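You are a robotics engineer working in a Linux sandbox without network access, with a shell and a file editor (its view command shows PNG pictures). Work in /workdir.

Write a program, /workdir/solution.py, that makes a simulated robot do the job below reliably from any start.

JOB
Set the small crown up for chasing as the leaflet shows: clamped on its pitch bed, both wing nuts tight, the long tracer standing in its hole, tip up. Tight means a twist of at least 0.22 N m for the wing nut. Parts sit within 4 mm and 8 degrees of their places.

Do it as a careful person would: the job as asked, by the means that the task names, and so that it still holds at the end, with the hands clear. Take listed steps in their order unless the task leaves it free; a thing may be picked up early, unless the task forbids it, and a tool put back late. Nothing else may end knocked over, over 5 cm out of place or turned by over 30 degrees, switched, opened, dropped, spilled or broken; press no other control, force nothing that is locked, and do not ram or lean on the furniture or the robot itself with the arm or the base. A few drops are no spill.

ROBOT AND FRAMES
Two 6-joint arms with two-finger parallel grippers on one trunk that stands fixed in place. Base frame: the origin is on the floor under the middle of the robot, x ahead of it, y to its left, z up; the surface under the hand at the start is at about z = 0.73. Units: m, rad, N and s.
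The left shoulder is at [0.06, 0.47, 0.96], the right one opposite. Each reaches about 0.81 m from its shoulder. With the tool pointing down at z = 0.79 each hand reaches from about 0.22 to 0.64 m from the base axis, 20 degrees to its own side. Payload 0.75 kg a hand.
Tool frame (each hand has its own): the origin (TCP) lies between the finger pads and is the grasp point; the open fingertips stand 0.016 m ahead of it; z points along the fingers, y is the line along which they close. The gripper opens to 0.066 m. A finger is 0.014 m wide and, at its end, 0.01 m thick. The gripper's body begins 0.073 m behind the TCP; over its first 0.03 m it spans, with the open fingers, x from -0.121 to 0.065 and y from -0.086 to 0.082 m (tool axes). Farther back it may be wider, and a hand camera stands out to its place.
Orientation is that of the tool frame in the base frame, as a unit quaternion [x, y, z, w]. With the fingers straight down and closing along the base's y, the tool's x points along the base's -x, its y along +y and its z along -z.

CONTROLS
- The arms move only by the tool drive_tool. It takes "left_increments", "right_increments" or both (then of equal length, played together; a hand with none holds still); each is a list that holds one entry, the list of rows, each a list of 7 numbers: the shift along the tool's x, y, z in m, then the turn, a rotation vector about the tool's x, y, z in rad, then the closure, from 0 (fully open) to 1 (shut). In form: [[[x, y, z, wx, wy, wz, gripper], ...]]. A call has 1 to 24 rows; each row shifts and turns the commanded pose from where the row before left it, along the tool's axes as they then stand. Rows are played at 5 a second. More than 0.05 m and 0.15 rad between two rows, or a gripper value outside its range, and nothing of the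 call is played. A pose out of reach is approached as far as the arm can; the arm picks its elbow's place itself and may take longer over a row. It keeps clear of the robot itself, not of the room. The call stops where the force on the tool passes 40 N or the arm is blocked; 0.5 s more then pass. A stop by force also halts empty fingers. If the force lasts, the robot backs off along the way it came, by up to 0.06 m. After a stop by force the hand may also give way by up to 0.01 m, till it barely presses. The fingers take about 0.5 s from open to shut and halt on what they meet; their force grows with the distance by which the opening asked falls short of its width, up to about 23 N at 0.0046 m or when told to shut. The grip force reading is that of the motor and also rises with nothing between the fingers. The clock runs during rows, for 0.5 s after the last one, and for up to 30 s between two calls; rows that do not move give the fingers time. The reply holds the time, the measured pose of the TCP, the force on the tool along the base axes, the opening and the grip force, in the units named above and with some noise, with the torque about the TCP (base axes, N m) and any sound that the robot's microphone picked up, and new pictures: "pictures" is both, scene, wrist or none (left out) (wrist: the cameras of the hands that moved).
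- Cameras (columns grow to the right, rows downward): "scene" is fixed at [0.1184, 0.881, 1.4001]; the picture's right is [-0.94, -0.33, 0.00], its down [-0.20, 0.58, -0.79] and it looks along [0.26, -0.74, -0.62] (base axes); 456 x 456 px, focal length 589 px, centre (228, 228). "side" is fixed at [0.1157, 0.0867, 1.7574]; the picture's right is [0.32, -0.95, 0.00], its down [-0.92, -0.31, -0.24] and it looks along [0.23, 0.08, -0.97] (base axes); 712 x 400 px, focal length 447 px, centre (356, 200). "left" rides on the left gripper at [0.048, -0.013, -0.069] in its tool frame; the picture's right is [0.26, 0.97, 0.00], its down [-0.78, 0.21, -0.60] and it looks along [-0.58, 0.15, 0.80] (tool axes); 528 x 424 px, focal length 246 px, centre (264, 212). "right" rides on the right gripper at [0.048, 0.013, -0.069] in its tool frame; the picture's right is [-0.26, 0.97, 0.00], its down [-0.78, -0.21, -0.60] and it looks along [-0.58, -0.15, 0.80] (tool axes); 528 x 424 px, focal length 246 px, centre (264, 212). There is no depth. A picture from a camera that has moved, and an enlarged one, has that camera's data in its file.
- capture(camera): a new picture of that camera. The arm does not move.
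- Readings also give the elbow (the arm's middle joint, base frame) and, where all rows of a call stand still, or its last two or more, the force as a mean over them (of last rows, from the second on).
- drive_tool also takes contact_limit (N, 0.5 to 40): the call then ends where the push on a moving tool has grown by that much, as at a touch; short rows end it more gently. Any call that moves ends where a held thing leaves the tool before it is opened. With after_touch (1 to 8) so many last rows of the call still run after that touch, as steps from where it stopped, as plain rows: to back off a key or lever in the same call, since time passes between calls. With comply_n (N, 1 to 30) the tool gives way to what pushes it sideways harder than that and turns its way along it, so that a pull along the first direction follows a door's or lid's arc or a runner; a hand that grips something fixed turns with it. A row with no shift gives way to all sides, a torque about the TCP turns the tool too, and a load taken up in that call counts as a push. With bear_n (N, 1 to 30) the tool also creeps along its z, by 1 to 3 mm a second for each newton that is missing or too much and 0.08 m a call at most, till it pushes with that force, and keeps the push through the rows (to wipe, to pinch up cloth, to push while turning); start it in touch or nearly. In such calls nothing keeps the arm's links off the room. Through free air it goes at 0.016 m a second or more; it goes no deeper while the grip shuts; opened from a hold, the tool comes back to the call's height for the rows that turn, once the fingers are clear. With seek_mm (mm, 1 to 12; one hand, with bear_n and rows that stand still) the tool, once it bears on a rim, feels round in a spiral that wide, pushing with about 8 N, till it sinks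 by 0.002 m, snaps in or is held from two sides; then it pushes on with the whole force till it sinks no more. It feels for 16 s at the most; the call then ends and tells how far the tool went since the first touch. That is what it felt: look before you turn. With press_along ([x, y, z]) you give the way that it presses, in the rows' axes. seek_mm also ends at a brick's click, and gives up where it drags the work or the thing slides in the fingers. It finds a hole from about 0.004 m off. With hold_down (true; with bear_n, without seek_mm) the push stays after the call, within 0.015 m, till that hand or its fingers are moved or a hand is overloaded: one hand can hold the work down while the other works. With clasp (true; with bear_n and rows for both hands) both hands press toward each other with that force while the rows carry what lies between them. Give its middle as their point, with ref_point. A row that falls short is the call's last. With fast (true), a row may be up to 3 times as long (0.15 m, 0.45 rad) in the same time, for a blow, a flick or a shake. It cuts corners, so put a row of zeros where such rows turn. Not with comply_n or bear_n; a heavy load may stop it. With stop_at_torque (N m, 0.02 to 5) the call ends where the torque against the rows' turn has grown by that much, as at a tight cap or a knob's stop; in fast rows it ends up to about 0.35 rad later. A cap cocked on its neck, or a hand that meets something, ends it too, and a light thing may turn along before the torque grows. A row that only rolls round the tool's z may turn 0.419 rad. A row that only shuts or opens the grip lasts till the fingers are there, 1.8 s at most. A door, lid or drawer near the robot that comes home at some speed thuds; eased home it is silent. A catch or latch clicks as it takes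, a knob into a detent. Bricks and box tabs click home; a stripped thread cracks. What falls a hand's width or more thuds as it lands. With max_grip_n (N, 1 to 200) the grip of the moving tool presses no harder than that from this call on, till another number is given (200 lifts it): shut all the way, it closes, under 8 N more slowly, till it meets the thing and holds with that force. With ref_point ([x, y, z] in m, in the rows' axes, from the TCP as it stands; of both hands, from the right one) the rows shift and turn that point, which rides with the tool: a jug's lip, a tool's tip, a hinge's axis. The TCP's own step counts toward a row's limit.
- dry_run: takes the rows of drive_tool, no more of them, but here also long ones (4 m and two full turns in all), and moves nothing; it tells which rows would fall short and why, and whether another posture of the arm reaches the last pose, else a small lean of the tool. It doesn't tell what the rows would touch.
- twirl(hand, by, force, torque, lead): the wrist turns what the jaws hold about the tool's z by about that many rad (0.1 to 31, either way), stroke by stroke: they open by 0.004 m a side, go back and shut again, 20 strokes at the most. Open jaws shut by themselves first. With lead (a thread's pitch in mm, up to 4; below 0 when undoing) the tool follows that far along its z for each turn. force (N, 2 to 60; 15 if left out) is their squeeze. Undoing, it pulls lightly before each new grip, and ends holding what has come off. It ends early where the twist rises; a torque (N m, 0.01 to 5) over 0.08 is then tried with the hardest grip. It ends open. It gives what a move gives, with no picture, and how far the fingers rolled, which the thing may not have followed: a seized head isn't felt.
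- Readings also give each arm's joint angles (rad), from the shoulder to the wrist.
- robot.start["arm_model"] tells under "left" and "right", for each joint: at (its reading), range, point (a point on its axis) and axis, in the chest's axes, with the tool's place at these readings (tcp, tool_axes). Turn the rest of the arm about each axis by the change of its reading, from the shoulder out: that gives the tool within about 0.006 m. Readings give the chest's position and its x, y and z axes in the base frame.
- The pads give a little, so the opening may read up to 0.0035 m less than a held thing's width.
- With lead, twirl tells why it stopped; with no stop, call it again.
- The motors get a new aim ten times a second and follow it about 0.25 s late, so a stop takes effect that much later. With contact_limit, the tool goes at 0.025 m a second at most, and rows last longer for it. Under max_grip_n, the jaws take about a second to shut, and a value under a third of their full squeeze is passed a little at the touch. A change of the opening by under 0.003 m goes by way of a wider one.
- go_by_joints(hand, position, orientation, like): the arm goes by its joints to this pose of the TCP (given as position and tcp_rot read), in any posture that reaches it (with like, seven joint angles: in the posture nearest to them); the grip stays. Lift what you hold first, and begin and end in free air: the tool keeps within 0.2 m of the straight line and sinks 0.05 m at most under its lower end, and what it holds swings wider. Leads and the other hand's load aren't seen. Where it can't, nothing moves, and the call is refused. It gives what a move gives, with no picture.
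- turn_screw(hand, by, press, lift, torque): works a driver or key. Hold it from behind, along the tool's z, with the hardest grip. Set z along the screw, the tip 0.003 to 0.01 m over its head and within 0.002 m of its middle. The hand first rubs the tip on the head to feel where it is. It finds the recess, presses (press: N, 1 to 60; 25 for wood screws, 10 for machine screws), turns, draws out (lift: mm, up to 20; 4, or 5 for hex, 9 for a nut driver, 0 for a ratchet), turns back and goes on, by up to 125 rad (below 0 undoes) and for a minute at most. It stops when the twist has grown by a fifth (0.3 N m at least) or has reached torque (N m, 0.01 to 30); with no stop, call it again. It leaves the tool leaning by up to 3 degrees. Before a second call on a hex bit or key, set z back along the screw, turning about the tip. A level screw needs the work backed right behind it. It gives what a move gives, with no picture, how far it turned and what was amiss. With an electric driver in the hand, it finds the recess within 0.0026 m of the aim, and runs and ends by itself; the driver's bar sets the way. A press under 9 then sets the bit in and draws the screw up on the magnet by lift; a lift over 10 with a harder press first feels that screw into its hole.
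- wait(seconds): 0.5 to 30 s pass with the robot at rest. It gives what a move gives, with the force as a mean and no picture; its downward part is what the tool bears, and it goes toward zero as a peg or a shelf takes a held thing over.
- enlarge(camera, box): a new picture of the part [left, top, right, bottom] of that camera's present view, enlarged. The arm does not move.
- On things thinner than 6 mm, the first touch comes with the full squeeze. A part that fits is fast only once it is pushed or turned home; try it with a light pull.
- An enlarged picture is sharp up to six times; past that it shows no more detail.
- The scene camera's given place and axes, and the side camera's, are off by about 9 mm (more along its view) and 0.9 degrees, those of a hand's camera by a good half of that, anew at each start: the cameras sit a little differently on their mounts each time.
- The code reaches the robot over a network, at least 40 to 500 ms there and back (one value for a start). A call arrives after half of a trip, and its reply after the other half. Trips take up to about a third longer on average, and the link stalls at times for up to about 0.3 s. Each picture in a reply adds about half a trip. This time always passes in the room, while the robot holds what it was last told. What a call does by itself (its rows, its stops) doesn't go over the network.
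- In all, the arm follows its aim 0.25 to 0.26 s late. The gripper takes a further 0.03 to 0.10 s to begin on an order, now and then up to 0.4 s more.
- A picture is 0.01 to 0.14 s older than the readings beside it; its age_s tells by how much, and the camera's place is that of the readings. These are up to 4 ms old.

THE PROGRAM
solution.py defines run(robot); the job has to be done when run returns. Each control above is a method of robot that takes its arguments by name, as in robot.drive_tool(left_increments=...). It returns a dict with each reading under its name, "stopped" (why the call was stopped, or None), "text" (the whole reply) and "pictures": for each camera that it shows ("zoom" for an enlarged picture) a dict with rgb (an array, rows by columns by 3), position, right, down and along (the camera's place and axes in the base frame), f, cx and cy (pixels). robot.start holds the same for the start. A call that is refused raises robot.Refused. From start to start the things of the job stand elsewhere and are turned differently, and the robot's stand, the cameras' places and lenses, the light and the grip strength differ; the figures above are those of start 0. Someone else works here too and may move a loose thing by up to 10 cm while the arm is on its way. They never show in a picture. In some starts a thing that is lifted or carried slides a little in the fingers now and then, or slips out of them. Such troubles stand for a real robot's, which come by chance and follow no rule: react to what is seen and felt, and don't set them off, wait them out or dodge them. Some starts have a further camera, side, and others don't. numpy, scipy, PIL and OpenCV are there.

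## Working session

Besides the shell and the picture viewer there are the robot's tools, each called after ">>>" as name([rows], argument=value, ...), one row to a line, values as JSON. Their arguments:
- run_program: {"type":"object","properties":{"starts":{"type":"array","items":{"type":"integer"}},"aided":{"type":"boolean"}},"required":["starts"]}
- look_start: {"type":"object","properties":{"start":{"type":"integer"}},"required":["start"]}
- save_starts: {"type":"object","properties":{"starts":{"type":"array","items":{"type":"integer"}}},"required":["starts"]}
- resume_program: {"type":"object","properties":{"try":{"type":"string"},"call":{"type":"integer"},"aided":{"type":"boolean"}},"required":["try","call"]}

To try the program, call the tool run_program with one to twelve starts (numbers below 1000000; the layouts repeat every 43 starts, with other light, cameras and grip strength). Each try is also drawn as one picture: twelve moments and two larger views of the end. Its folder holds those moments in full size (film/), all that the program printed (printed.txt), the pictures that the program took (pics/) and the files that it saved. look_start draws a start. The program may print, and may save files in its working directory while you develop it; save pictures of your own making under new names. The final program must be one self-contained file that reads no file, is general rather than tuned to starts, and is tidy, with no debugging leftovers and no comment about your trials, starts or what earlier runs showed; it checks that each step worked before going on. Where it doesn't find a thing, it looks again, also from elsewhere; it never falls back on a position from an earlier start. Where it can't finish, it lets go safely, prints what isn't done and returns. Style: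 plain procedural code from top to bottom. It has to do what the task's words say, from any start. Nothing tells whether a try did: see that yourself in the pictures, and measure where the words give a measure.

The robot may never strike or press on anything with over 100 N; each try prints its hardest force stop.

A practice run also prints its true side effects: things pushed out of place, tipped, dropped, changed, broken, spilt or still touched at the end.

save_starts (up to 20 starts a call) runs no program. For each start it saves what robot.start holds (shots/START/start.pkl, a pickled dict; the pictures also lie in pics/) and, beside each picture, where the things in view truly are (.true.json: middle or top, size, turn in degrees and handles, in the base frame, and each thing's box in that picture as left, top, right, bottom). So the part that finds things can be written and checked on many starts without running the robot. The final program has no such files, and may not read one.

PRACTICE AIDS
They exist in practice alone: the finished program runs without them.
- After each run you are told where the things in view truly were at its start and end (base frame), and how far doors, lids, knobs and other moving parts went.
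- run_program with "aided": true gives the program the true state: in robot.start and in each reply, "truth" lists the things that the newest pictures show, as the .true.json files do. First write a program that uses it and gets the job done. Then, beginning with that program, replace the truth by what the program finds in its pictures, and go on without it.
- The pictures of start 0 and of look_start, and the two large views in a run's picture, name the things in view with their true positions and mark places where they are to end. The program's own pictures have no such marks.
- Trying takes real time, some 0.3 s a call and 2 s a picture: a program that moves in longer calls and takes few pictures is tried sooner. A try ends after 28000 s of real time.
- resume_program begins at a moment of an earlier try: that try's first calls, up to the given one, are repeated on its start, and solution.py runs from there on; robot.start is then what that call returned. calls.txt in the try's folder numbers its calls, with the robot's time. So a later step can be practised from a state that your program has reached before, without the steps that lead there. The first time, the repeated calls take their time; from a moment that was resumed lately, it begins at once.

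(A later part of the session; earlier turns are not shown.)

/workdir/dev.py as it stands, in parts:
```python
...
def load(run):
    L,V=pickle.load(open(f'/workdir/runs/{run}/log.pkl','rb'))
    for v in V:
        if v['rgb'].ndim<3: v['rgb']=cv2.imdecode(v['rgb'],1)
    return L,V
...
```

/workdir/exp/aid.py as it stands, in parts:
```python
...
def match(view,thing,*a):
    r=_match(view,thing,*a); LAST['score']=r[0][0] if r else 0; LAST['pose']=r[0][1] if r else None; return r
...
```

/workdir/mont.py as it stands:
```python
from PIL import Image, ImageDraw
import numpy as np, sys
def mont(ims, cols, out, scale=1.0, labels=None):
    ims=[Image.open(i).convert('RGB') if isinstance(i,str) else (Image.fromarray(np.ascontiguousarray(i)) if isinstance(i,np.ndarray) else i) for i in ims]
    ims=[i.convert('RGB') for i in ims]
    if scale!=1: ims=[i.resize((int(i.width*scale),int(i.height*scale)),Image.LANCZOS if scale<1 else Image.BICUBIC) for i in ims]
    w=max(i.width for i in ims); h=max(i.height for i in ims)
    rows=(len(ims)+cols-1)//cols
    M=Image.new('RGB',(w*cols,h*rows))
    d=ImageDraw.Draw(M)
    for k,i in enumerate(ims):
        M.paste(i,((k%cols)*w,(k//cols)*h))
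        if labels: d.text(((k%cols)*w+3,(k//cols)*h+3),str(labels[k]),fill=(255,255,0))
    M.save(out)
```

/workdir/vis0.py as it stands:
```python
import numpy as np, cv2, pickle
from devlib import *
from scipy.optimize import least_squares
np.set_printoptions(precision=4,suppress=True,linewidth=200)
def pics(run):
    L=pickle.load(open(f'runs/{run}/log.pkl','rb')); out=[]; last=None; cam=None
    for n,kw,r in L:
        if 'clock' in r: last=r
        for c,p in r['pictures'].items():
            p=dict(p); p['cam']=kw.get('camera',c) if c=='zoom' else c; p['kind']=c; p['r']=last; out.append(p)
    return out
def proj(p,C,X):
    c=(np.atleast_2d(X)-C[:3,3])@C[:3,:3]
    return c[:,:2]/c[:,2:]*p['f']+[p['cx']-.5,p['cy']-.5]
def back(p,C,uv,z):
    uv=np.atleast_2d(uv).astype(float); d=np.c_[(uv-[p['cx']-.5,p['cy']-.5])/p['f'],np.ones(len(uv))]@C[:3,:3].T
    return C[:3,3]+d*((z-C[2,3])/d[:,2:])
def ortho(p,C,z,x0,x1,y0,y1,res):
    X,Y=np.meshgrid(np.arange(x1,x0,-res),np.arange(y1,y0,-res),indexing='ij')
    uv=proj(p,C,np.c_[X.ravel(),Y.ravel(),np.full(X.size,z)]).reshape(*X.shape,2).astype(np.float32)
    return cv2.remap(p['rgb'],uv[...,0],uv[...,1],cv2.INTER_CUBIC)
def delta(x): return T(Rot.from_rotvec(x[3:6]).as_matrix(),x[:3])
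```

View /workdir/pics/m1.png

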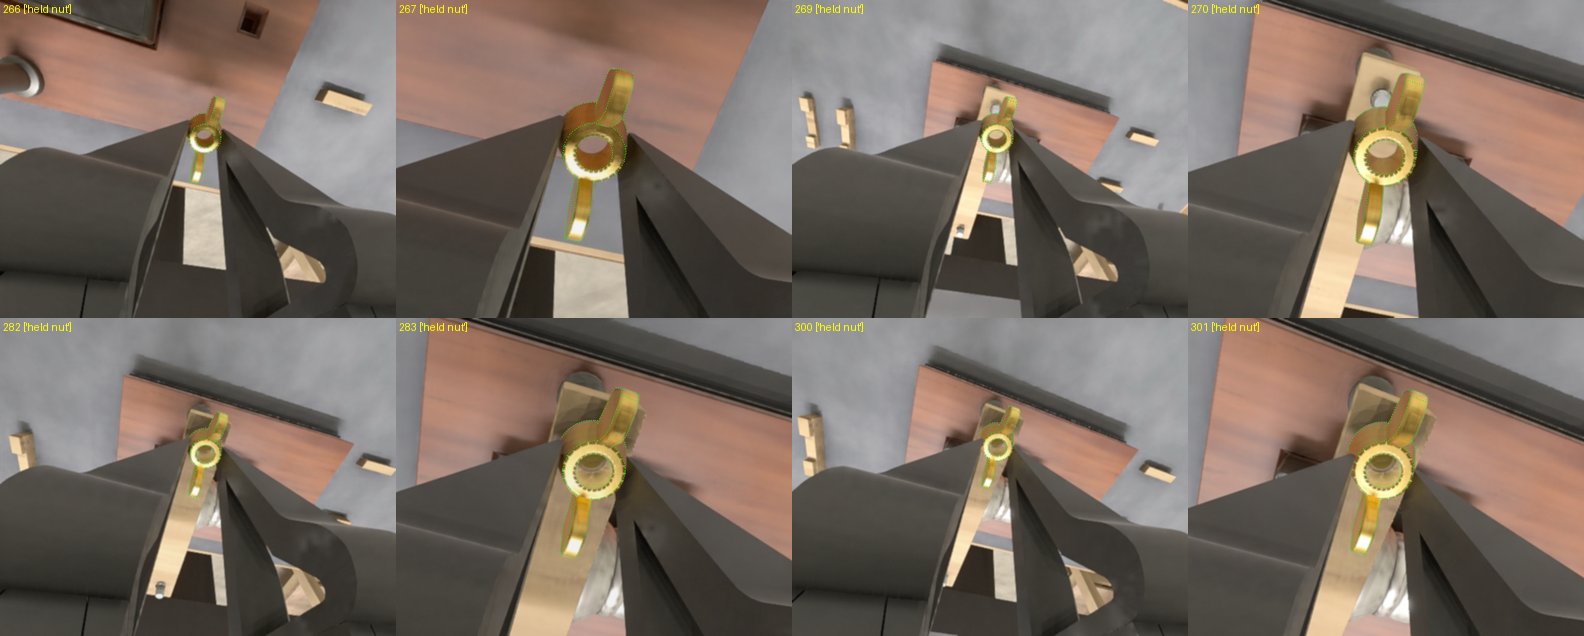

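View /workdir/pics/m.png

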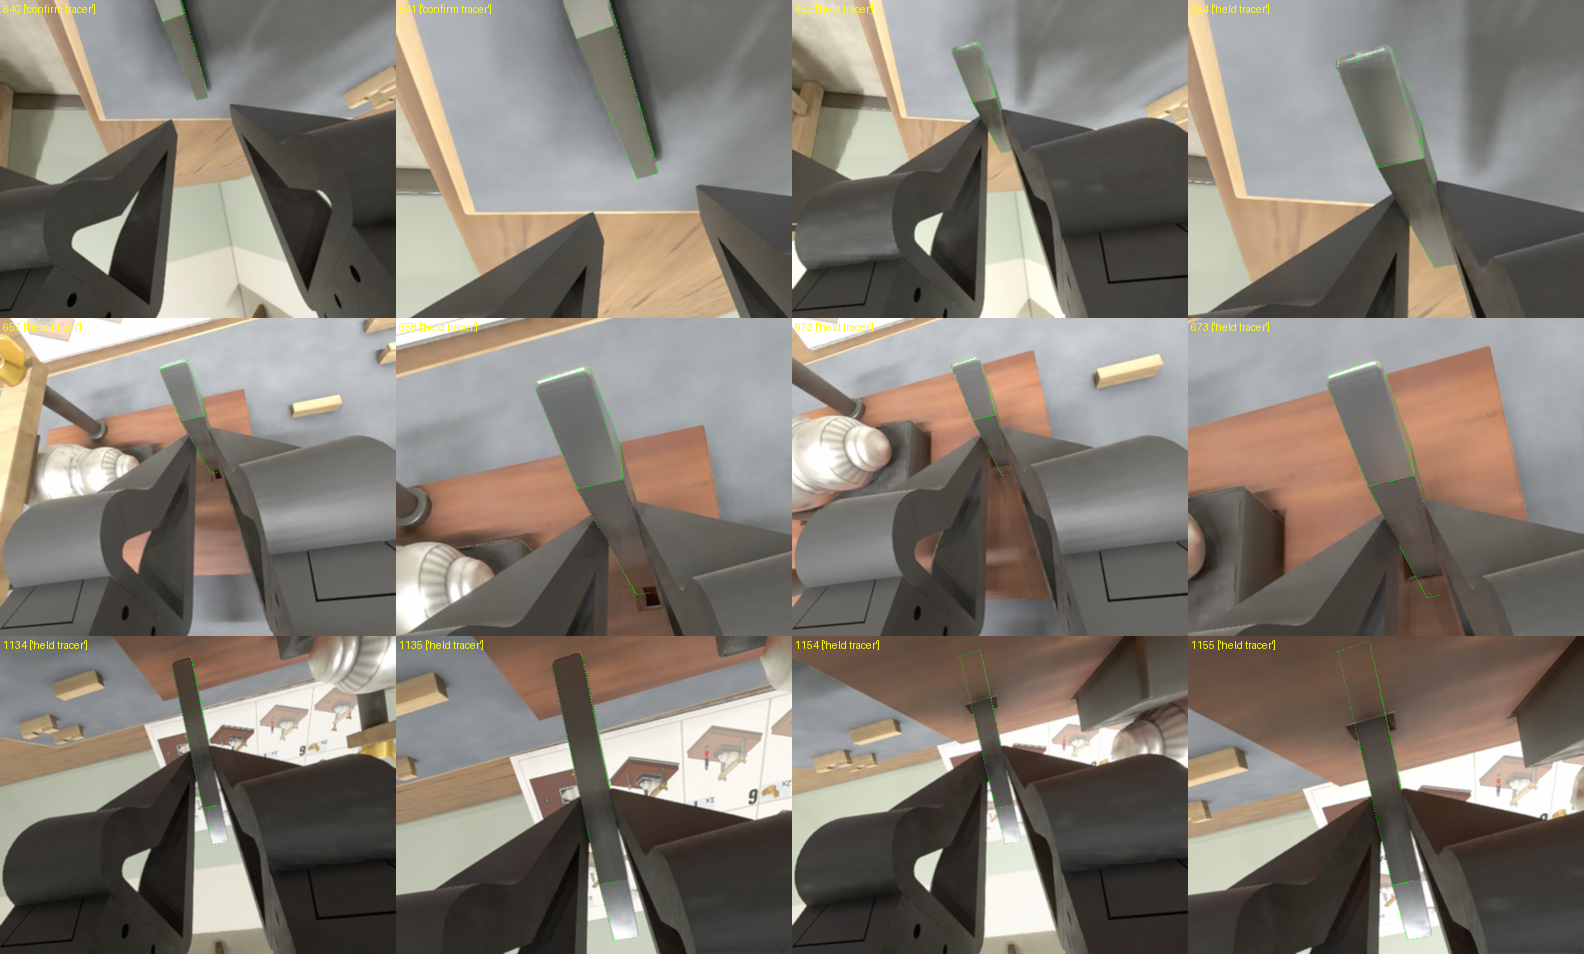

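```bash
cd /workdir && export OMP_NUM_THREADS=1 && cat > an42.py <<'EOF'
from dev import *
import re
for run in sys.argv[1:]:
    L,V=load(run); out=0
    for line in open(f'runs/{run}/printed.txt'):
        m=re.match(r'#(\d+) +lower (\d+) \[([^\]]*)\]',line)
        if m:
            n,k=int(m[1]),int(m[2]); e=float(m[3].split()[2])
            if k==0: continue
            h='left' if 'left_increments' in L[n-1][1] else 'right'
            z=[L[i][2][h+'_position'][2]*1e3 for i in range(n-k-1,n)]; f=[L[i][2][h+'_force'][2] for i in range(n-k,n)]
            print(run[-3:],n,'%5.1f'%e,' '.join('%.0f/%.0f'%(a-b,c) for a,b,c in zip(z,z[1:],f))); out+=1
            if out>17: break
EOF
python3 an42.py 032_start3 032_start42 032_start0 032_start18
```

```text
rt3 75  -1.7 0/3 3/3 3/3 4/4 5/3 2/3 1/3 3/2
rt3 94   1.0 2/-2 2/-2 2/-1 2/-1 2/0 2/0 4/-1 2/0 1/1 0/4 0/5 0/6 0/8
rt3 110  -0.6 3/3 3/3 4/3 2/2 4/3 2/3 4/2 2/3
rt3 125  11.1 2/-4 3/-4 0/-3 1/-3 3/-2 2/-3 4/-3 1/-2 0/-3
rt3 142   1.7 4/1 6/-1 3/-1 2/-1 2/0 3/1 2/1 3/0 3/1 3/1 0/4 0/8 0/11
rt3 159   0.4 2/2 0/3 5/2 3/3 5/3 3/2 1/3 0/3 1/2
rt3 175   1.0 3/3 3/3 3/4 5/2 2/3 1/2 0/5 0/7 0/8
rt3 191  -0.9 0/0 3/1 1/2 3/3 5/2 3/2 5/1 0/1 1/2 2/2
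rt3 215   1.5 2/3 4/3 2/3 3/3 5/3 2/2 2/4 4/3 3/2 3/2 2/3 2/3 3/5 0/9 0/10 0/12 0/12
rt3 230  -3.3 4/2 5/3 4/2 5/3 -1/3 7/4
rt3 249   1.6 1/3 4/2 2/2 4/3 5/2 1/3 2/2 2/5 0/7 0/8 0/9
rt3 263  -0.2 5/3 3/3 2/3 4/2 4/3 3/3
rt3 281   2.1 3/3 3/1 2/3 3/3 3/3 3/3 3/3 1/10 0/11 0/9
rt3 299   2.0 3/2 1/3 2/3 6/2 2/3 2/3 2/3 1/10 0/11 0/12 -0/7
t42 73   0.2 3/2 3/3 3/3 4/2 2/3 5/2 3/3
t42 91   1.0 3/-1 3/-0 3/0 6/-1 2/-1 2/-0 1/2 1/5 0/7 0/10 0/10 0/12
t42 105  -0.4 1/3 4/3 2/3 4/3 3/4 4/3 3/4
t42 121   2.1 2/-0 3/1 0/1 3/-0 2/-0 4/0 4/2 0/1 -0/4 0/8
t42 136   0.4 4/3 3/3 3/2 2/4 3/2 3/3 3/4
t42 161   1.1 2/-4 2/-2 0/-2 2/-3 0/-2 1/-2 3/-0 3/-2 0/-1 1/0 4/0 3/-0 4/0 1/0 1/1 0/2 0/4 0/5 0/6
t42 176  -1.2 3/2 3/2 2/3 3/4 4/4 3/3 2/3
t42 197   1.0 4/2 2/3 4/4 5/3 1/4 4/3 3/2 1/3 4/2 2/3 4/4 0/3 0/6 0/10 0/10
t42 213   0.2 4/2 1/3 3/4 4/2 4/3 4/3 -0/2 2/3
t42 231   0.7 4/0 -0/1 1/1 3/1 3/0 2/1 4/1 2/2 2/1 1/3
t42 247   6.8 3/1 2/0 4/1 1/1 4/1 0/0 -0/1
t42 358   0.3 2/3 3/3 2/3 3/3 3/3 3/4 4/1 1/4
t42 376   1.4 2/2 2/3 4/3 2/3 3/4 2/8 0/6 0/11 0/11 0/12
t42 391  -2.4 3/4 4/4 2/3 5/3 2/4 8/-0
t42 539  14.4 3/-0 3/1 -0/0 0/2
t42 618  -0.1 3/2 3/3 3/3 2/4 2/3 4/2 4/3 2/4 2/4
t42 635   0.6 3/2 2/3 3/2 3/4 4/2 3/2 3/3 0/5 1/6
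t42 650  -0.5 3/3 3/3 4/4 2/4 3/3 3/4 2/4 2/3
rt0 73  -0.6 3/2 6/2 1/4 3/3 2/2 2/3 5/3
rt0 90   0.8 3/0 3/1 4/0 2/0 3/-0 4/0 3/0 2/0 2/2
rt0 106  -0.7 3/3 4/3 3/3 3/2 3/2 3/3 3/4 2/2
rt0 123   2.0 3/1 3/-0 2/1 3/-1 3/1 3/1 3/0 3/2 1/5 0/9 0/12
rt0 138  -0.2 5/2 3/3 1/2 4/3 6/2 3/2 1/3
rt0 161   0.8 2/2 3/3 4/2 2/3 3/3 3/3 3/3 3/4 3/3 3/4 2/4 3/4 2/5 1/8 1/12 0/15 0/18
rt0 177  -0.9 7/2 0/3 2/2 2/2 3/3 5/2 5/3
rt0 197   1.0 3/2 2/3 3/3 4/2 2/2 3/3 4/4 2/7 0/8 0/8 0/12 0/13
rt0 216   1.2 3/3 3/2 4/3 2/3 3/3 3/4 3/2 2/7 0/10 0/11 0/12 0/10
rt0 233   0.1 3/3 3/3 3/3 3/3 3/2 2/4 3/3 2/2
rt0 353   2.8 3/2 2/2 1/2 4/2 3/3 3/3 4/4 -1/2 -0/2
t18 73  -2.6 4/2 2/2 4/1 3/2 1/3 2/3 3/3 5/1
t18 89   1.7 3/-0 2/0 2/-1 4/-1 1/-0 4/1 3/1 1/3 0/4 1/5
t18 102  -0.3 2/3 2/2 4/2 3/4 3/3 2/2 3/4
t18 115   5.2 4/0 1/0 0/-0 3/-0 5/1 0/4 0/7
t18 132   1.1 5/-1 3/1 3/-0 1/0 3/1 4/-0 1/1 5/0 2/1 0/4 0/5 0/6 0/7
t18 148   0.4 3/2 3/3 4/3 3/3 4/3 3/4 3/3 2/3
t18 163   2.0 5/-0 4/0 2/0 2/1 2/1 4/0 1/4 0/5 0/6
t18 177   0.7 3/3 2/2 3/3 5/3 2/2 1/3
t18 196   2.1 4/1 1/-0 3/1 3/0 5/0 1/0 3/1 3/1 3/2 1/3 0/6 0/7 0/8
t18 211   0.3 3/3 4/3 3/2 4/2 4/3 3/3 0/3 1/2
t18 231   1.2 3/2 8/-3 1/3 3/-0 1/3 4/2 4/3 4/2 1/2 4/3 0/3 0/9 0/9 0/11
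t18 246  -0.6 2/3 4/3 3/3 2/4 3/2 3/3 4/2
t18 264   1.1 4/2 4/3 3/3 1/4 4/3 2/4 0/7 0/10 0/10 0/13
t18 281  -3.8 6/-2 -0/2 7/-1 2/0 4/0 2/1 1/1 6/-0
t18 463   0.4 3/3 2/2 4/3 3/2 3/3 2/3 3/3 1/4
t18 479   0.5 3/3 3/3 3/2 3/3 3/3 3/2 3/2 1/6
```

```bash
cd /workdir && ls && wc -l src/*.py && cat build.sh && cat src/a_*.py src/b_*.py src/c_*.py
```

```text
an1.py
an10.py
an11.py
an12.py
an13.py
an14.py
an15.py
an16.py
an17.py
an18.py
an19.py
an2.py
an20.py
an21.py
an22.py
an23.py
an24.py
an25.py
an26.py
an27.py
an28.py
an29.py
an3.py
an30.py
an31.py
an32.py
an33.py
an34.py
an35.py
an36.py
an37.py
an38.py
an39.py
an4.py
an40.py
an41.py
an42.py
an5.py
an6.py
an7.py
an8.py
an9.py
ba.py
build.sh
cams.pkl
col.pkl
cs.pkl
dev.py
devlib.py
exp
exp1.py
exp2.py
fing.pkl
fit0.py
kin.py
mont.py
o.txt
o1.txt
o2.txt
pics
plan_a.txt
plan_b.txt
plot.py
refine.py
runs
shots
solution.py
src
src_bak5
start0
tab.py
tab2.py
vis0.py
vw.py
  147 src/a_geometry.py
   37 src/b_things.py
   96 src/c_fit.py
  142 src/d_arm.py
   76 src/e_room.py
  187 src/f_move.py
  194 src/g_look.py
   71 src/h_parts.py
  270 src/i_find.py
  111 src/j_plan.py
  186 src/k_handle.py
  109 src/l_nuts.py
   42 src/y_job.py
 1668 total
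#!/bin/bash
# usage: build.sh [main file]
cd /workdir; cat src/[a-y]_*.py ${@:-src/z_main.py} > solution.py
python3 -c "import ast;ast.parse(open('solution.py').read())" && wc -l solution.py
"""Sets the small crown up for chasing: bed, crown, bar, two wing nuts, tracer.

All places are kept in the work frame: the origin lies on the board under the middle of the clamp's base, y points
from the square hole toward the studs and z points up. Shapes are written in mm, everything else in m and rad.
"""
import cv2
import numpy as np
from scipy.spatial import ConvexHull
from scipy.spatial.transform import Rotation

MM = 0.001
DEG = np.pi / 180
HANDS = ('left', 'right')
SIDE = {'left': -1, 'right': 1}
OTHER = {'left': 'right', 'right': 'left'}


# ---------------------------------------------------------------- poses

def shift(x=0.0, y=0.0, z=0.0):
    pose = np.eye(4)
    pose[:3, 3] = x, y, z
    return pose


def spin(axis, angle):
    """The turn about x, y or z (axis 0, 1 or 2)."""
    pose = np.eye(4)
    i, j = (axis + 1) % 3, (axis + 2) % 3
    pose[i, i] = pose[j, j] = np.cos(angle)
    pose[j, i] = np.sin(angle)
    pose[i, j] = -pose[j, i]
    return pose


def to_pose(six):
    """The pose of a shift and a rotation vector."""
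    pose = shift(*six[:3])
    pose[:3, :3] = cv2.Rodrigues(np.array(six[3:], float))[0]
    return pose


def to_six(pose):
    return np.r_[pose[:3, 3], Rotation.from_matrix(pose[:3, :3]).as_rotvec()]


def inv(pose):
    return np.linalg.inv(pose)


def norm(vectors):
    return np.linalg.norm(vectors, axis=-1)


def unit(vectors):
    return vectors / (norm(vectors)[..., None] + 1e-12)


def apply(pose, points):
    return np.asarray(points) @ pose[:3, :3].T + pose[:3, 3]


def nudged(pose, six):
    """The pose shifted, and turned about its own origin, along the outer axes."""
    return shift(*pose[:3, 3]) @ to_pose(six) @ shift(*-pose[:3, 3]) @ pose


def between(start, end):
    """The nudge that leads from one pose to another."""
    return np.r_[end[:3, 3] - start[:3, 3], Rotation.from_matrix(end[:3, :3] @ start[:3, :3].T).as_rotvec()]


# ---------------------------------------------------------------- shapes

def solid(points, drawn=True):
    """The convex body round these points: its faces, and its edges with the normals of the two faces at each."""
    hull = ConvexHull(np.array(points, float) * MM)
    faces = hull.equations
    i, k = np.nonzero(hull.neighbors > np.arange(len(faces))[:, None])
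    j = hull.neighbors[i, k]
    bend = (faces[i, :3] * faces[j, :3]).sum(1)
    ends = [hull.points[hull.simplices[i, (k + n) % 3]] for n in (1, 2)]
    edges = np.stack(ends + [faces[i, :3], faces[j, :3]], 1)
    keep = (bend < 0.99999) & drawn
    return dict(faces=np.unique(faces.round(7), axis=0), edges=edges[keep], sharp=bend[keep] < 0.8,
                corners=hull.points[hull.vertices])


def block(xs, ys, zs, drawn=True):
    return solid([(x, y, z) for x in xs for y in ys for z in zs], drawn)


def circle(radius, z, x=0, y=0):
    angles = np.arange(24) * 15 * DEG
    return np.c_[x + 1.006 * radius * np.cos(angles), y + 1.006 * radius * np.sin(angles), np.full(24, z)]


def lathed(profile, x=0, y=0, drawn=True):
    return solid(np.vstack([circle(radius, z, x, y) for radius, z in profile]), drawn)


def rim(loop, normal=(0, 0, 1)):
    """The rim of a hole in a face."""
    loop = np.array(loop, float) * MM
    normals = np.tile(normal, (len(loop), 1))
    return dict(faces=None, edges=np.stack([loop, np.roll(loop, -1, 0), normals, normals], 1),
                sharp=np.ones(len(loop), bool), corners=loop)


def oblong(xs, ys, z):
    return [(xs[0], ys[0], z), (xs[1], ys[0], z), (xs[1], ys[1], z), (xs[0], ys[1], z)]


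def behind(points, eye, shape, pose, margin=-0.0001):
    """Which of the points the shape hides from the eye."""
    points, eye = apply(inv(pose), points), apply(inv(pose), eye)
    hidden = np.zeros(len(points), bool)
    for part in shape:
        faces = part['faces']
        if faces is not None:
            at_point = points @ faces[:, :3].T + faces[:, 3] - margin
            at_eye = faces[:, :3] @ eye + faces[:, 3] - margin
            crossing = at_point / (at_point - at_eye + 1e-15)
            enters = np.where(at_point > 0, np.where(at_eye < 0, crossing, 2), 0).max(1)
            leaves = np.where((at_point <= 0) & (at_eye > 0), crossing, 1).min(1)
            hidden |= enters < leaves
    return hidden


def outline(shape, pose, eye, spacing):
    """Points on the edges seen from the eye, about `spacing` rad apart, each with the way across the edge."""
    near = apply(inv(pose), eye)
    edges = np.concatenate([part['edges'] for part in shape])
    sharp = np.concatenate([part['sharp'] for part in shape])
    facing = ((near - edges[:, :1]) * edges[:, 2:]).sum(2) > 0
    edges = edges[(facing[:, 0] != facing[:, 1]) | (facing.all(1) & sharp)]
    along, sight = edges[:, 1] - edges[:, 0], near - edges[:, :2].mean(1)
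    lengths = norm(np.cross(along, sight)) / (sight ** 2).sum(1) / spacing
    ends = np.r_[0, np.cumsum(lengths)]
    steps = np.arange(0.5, ends[-1], max(1, ends[-1] / 4000))
    i = np.searchsorted(ends, steps) - 1
    points = edges[i, 0] + along[i] * ((steps - ends[i]) / lengths[i])[:, None]
    across = unit(np.cross(along[i], near - points))
    across *= np.where((across * (edges[i, 2] + edges[i, 3])).sum(1) < 0, -1, 1)[:, None]
    points, across = apply(pose, points), across @ pose[:3, :3].T
    seen = ~behind(points, eye, shape, pose)
    return points[seen], across[seen]


# ---------------------------------------------------------------- the things of the job

STUDS = ((-68.0, 46.0), (68.0, 46.0))
BASE = [block((-85, 85), (-120, 120), (8.1, 31.6)),
        block((-87, 87), (-122, 122), (0, 8.1), drawn=False),
        rim(oblong((-30.6, 30.6), (-32.7, 82.8), 31.7)),
        rim(oblong((-7.4, 7.4), (-92.4, -77.6), 31.7))]
BASE += [lathed(profile, x, y) for x, y in STUDS for profile in (
    ((11.8, 31.6), (11.8, 36.4)), ((7.8, 36.4), (7.8, 103.1)), ((3.95, 103.1), (3.95, 122.3), (2.95, 123.8)))]
BED = [block((-27.8, 27.8), (-54.8, 54.8), (0.3, 29.7))]
CROWN = [lathed(profile) for profile in (
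    ((1, -47), (9, -43), (10.5, -41), (12.5, -37), (13, -35)),
    ((13, -35), (18.5, -30), (21, -22), (20.5, -14), (19, -10)),
    ((19, -10), (21.5, -7), (20, -3)),
    ((20, -3), (24.5, 2), (28.7, 13), (29, 25), (28.5, 36), (27.5, 41), (24, 47)))]
BAR = [block((-82.5, 82.5), (-12, 12), (0, 11.7)), block((-25, 25), (-10, 10), (-3, 0), drawn=False),
       rim(circle(4.5, 11.8, -68.3)), rim(circle(4.5, 11.8, 68.3))]
WING = ((8.5, 3), (18.1, 8.1), (19.1, 10.1), (20.4, 18.4), (19.4, 20.9), (16.7, 21.9), (13, 21.9), (11, 20.6), (7, 12))
NUT = [lathed(((9.35, 0), (7.4, 12.1))), rim(circle(4.35, 12.2))]
NUT += [solid([(side * r, y, z) for r, z in WING for y in (-1.9, 1.9)]) for side in (-1, 1)]
TRACER = [block((-4.9, 4.9), (-4.9, 4.9), (-47.3, 26)),
          solid(oblong((-4.9, 4.9), (-4.9, 4.9), 26) + oblong((-0.4, 0.4), (-4.6, 4.6), 47.7))]
BOARD_X, BOARD_Y, TABLE_Z = (-150, 220), (-370, 370), -15
STANDS = [block((x - 5, x + 5), (-210, -170), (0, 12)) for x in (-25, 65)]
STANDS += [block((x - 4, x + 4), (-307, -263), (0, 18)) for x in (107, 152)]
STANDS += [block((-75, -5), (y - 5, y + 5), (0, 20)) for y in (228.5, 279)]

FINGER = [[(x, y, z) for z, xs, ys in sections for x in xs for y in ys] for sections in (
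    ((16, (-1.3, 8.7), (0, 1.4)), (-28, (-19, 16), (3, 21))),
    ((-28, (-19, 16), (3, 22)), (-58, (-31, 26), (4, 27))))]
FINGERS = [[solid(np.array(piece) * (1, side, 1)) for piece in FINGER] for side in (-1, 1)]


def fingers_at(pose, gap):
    return [(shape, pose @ shift(y=side * gap / 2)) for side, shape in zip((-1, 1), FINGERS)]


# ---------------------------------------------------------------- fitting shapes to pictures

def project(view, points):
    local = apply(inv(view['camera']), points)
    depth = np.maximum(local[..., 2:], 0.001)
    return local[..., :2] / depth * view['f'] + view['centre']


def sample(image, pixels):
    pixels = pixels.astype(np.float32)
    return cv2.remap(image, pixels[..., 0], pixels[..., 1], cv2.INTER_LINEAR, borderMode=cv2.BORDER_REPLICATE)


def make_view(picture, camera):
    """A picture made ready for fitting: its brightness and two colour differences, and the camera's pose."""
    rgb = cv2.GaussianBlur(picture['rgb'].astype(np.float32), (0, 0), 0.7)
    mix = np.float32([[0.33, 0.33, 0.33], [1.2, -1.2, 0], [0.6, 0.6, -1.2]])
    return dict(rgb=rgb, tones=rgb @ mix.T, f=picture['f'], camera=camera, hiding=[],
                centre=np.array([picture['cx'], picture['cy']]) - 0.5)


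def in_sight(view, points, border=2):
    """Which of the points lie in the picture with nothing known in front of them."""
    pixels = project(view, points)
    seen = ((pixels > border) & (pixels < np.array(view['rgb'].shape[1::-1]) - border - 1)).all(1)
    for shape, pose in view['hiding']:
        seen[seen] = ~behind(points[seen], view['camera'][:3, 3], shape, pose, 0.0006)
    return seen


def edge_points(view, shape, pose, spacing=4):
    """The shape's visible edge points, their pixels, their normals there, and how a nudge moves them along these."""
    camera = view['camera']
    points, across = outline(shape, pose, camera[:3, 3], spacing / view['f'])
    seen = in_sight(view, points)
    points, across = points[seen], across[seen]
    flat = across @ camera[:3, :2]
    scale = view['f'] / ((points - camera[:3, 3]) @ camera[:3, 2]) / norm(flat)
    slopes = np.c_[across, np.cross(points - pose[:3, 3], across)] * scale[:, None]
    return project(view, points), unit(flat), slopes


def edge_peaks(view, pixels, normals, reach):
    """The places and strengths of the picture's edges within reach (px) across each edge point."""
    steps = np.arange(-reach - 1, reach + 1.1, 0.5)
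    profile = sample(view['tones'], pixels[:, None] + normals[:, None] * steps[:, None])
    change = norm(profile[:, 2:] - profile[:, :-2])
    before, here, after = change[:, :-2], change[:, 1:-1], change[:, 2:]
    peak = (here >= before) & (here > after)
    places = steps[2:-2] + peak * 0.25 * (before - after) / np.minimum(before - 2 * here + after, -1e-6)
    return places, peak * here ** 2 / (here ** 2 + 8 ** 2)


def fit(view, shape, pose, spread, reaches):
    """Moves the shape, within the covariance `spread`, onto the edges in the view.

    Returns its pose, the share of its visible edges that were found (overall, and in the worst direction), and what
    the picture tells of the pose (information).
    """
    prior, total = np.linalg.inv(spread), np.zeros(6)
    for reach in reaches:
        pixels, normals, slopes = edge_points(view, shape, pose)
        if len(pixels) < 12:
            return pose, (0.0, 0.0), np.zeros((6, 6))
        places, strengths = edge_peaks(view, pixels, normals, reach)
        step = np.zeros(6)
        for width in np.geomspace(reach / 2, max(reach / 6, 0.6), 7):
            weights = strengths * np.exp(-0.5 * ((places - (slopes @ step)[:, None]) / width) ** 2)
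            support = weights.sum(1)
            offsets = (weights * places).sum(1) / (support + 1e-9)
            support = support / (support + 0.15)
            weighted = slopes.T * support / (8 * width ** 2)
            step = np.linalg.solve(weighted @ slopes + prior, weighted @ offsets - prior @ total)
        pose, total = nudged(pose, step), total + step
    shares = np.linalg.solve(normals.T @ normals + 0.5 * np.eye(2), normals.T * support @ normals)
    return pose, (support.mean(), np.linalg.eigvals(shares).real.min()), weighted @ slopes


def best_slide(view, shape, pose, reach):
    """The slide of the shape's outline over the picture, up to `reach` px, that meets most edges, and its score."""
    if 'edges' not in view:
        dx, dy = (cv2.Sobel(view['tones'], -1, *order) / 8 for order in ((1, 0), (0, 1)))
        change = np.stack([norm(dx * np.cos(a) + dy * np.sin(a)) for a in np.arange(8) * np.pi / 8])
        aligned = (change / (change.max(0) + 1e-6)) ** 4 * change ** 2 / (change ** 2 + 8 ** 2)
        view['edges'] = np.pad([cv2.GaussianBlur(layer, (0, 0), 1.0) for layer in aligned],
                               ((0, 0), (80, 80), (80, 80)), constant_values=0.1)
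    pixels, normals, _ = edge_points(view, shape, pose)
    if len(pixels) < 8:
        return np.zeros(2), 0.0
    layers = np.round(np.arctan2(normals[:, 1], normals[:, 0]) / np.pi * 8).astype(int) % 8
    votes = sum(view['edges'][layer, v - reach:v + reach + 1, u - reach:u + reach + 1]
                for layer, (u, v) in zip(layers, np.round(pixels).astype(int) + 80)) / len(pixels)
    v, u = np.unravel_index(votes.argmax(), votes.shape)
    return np.array([u - reach, v - reach]), votes.max()
```

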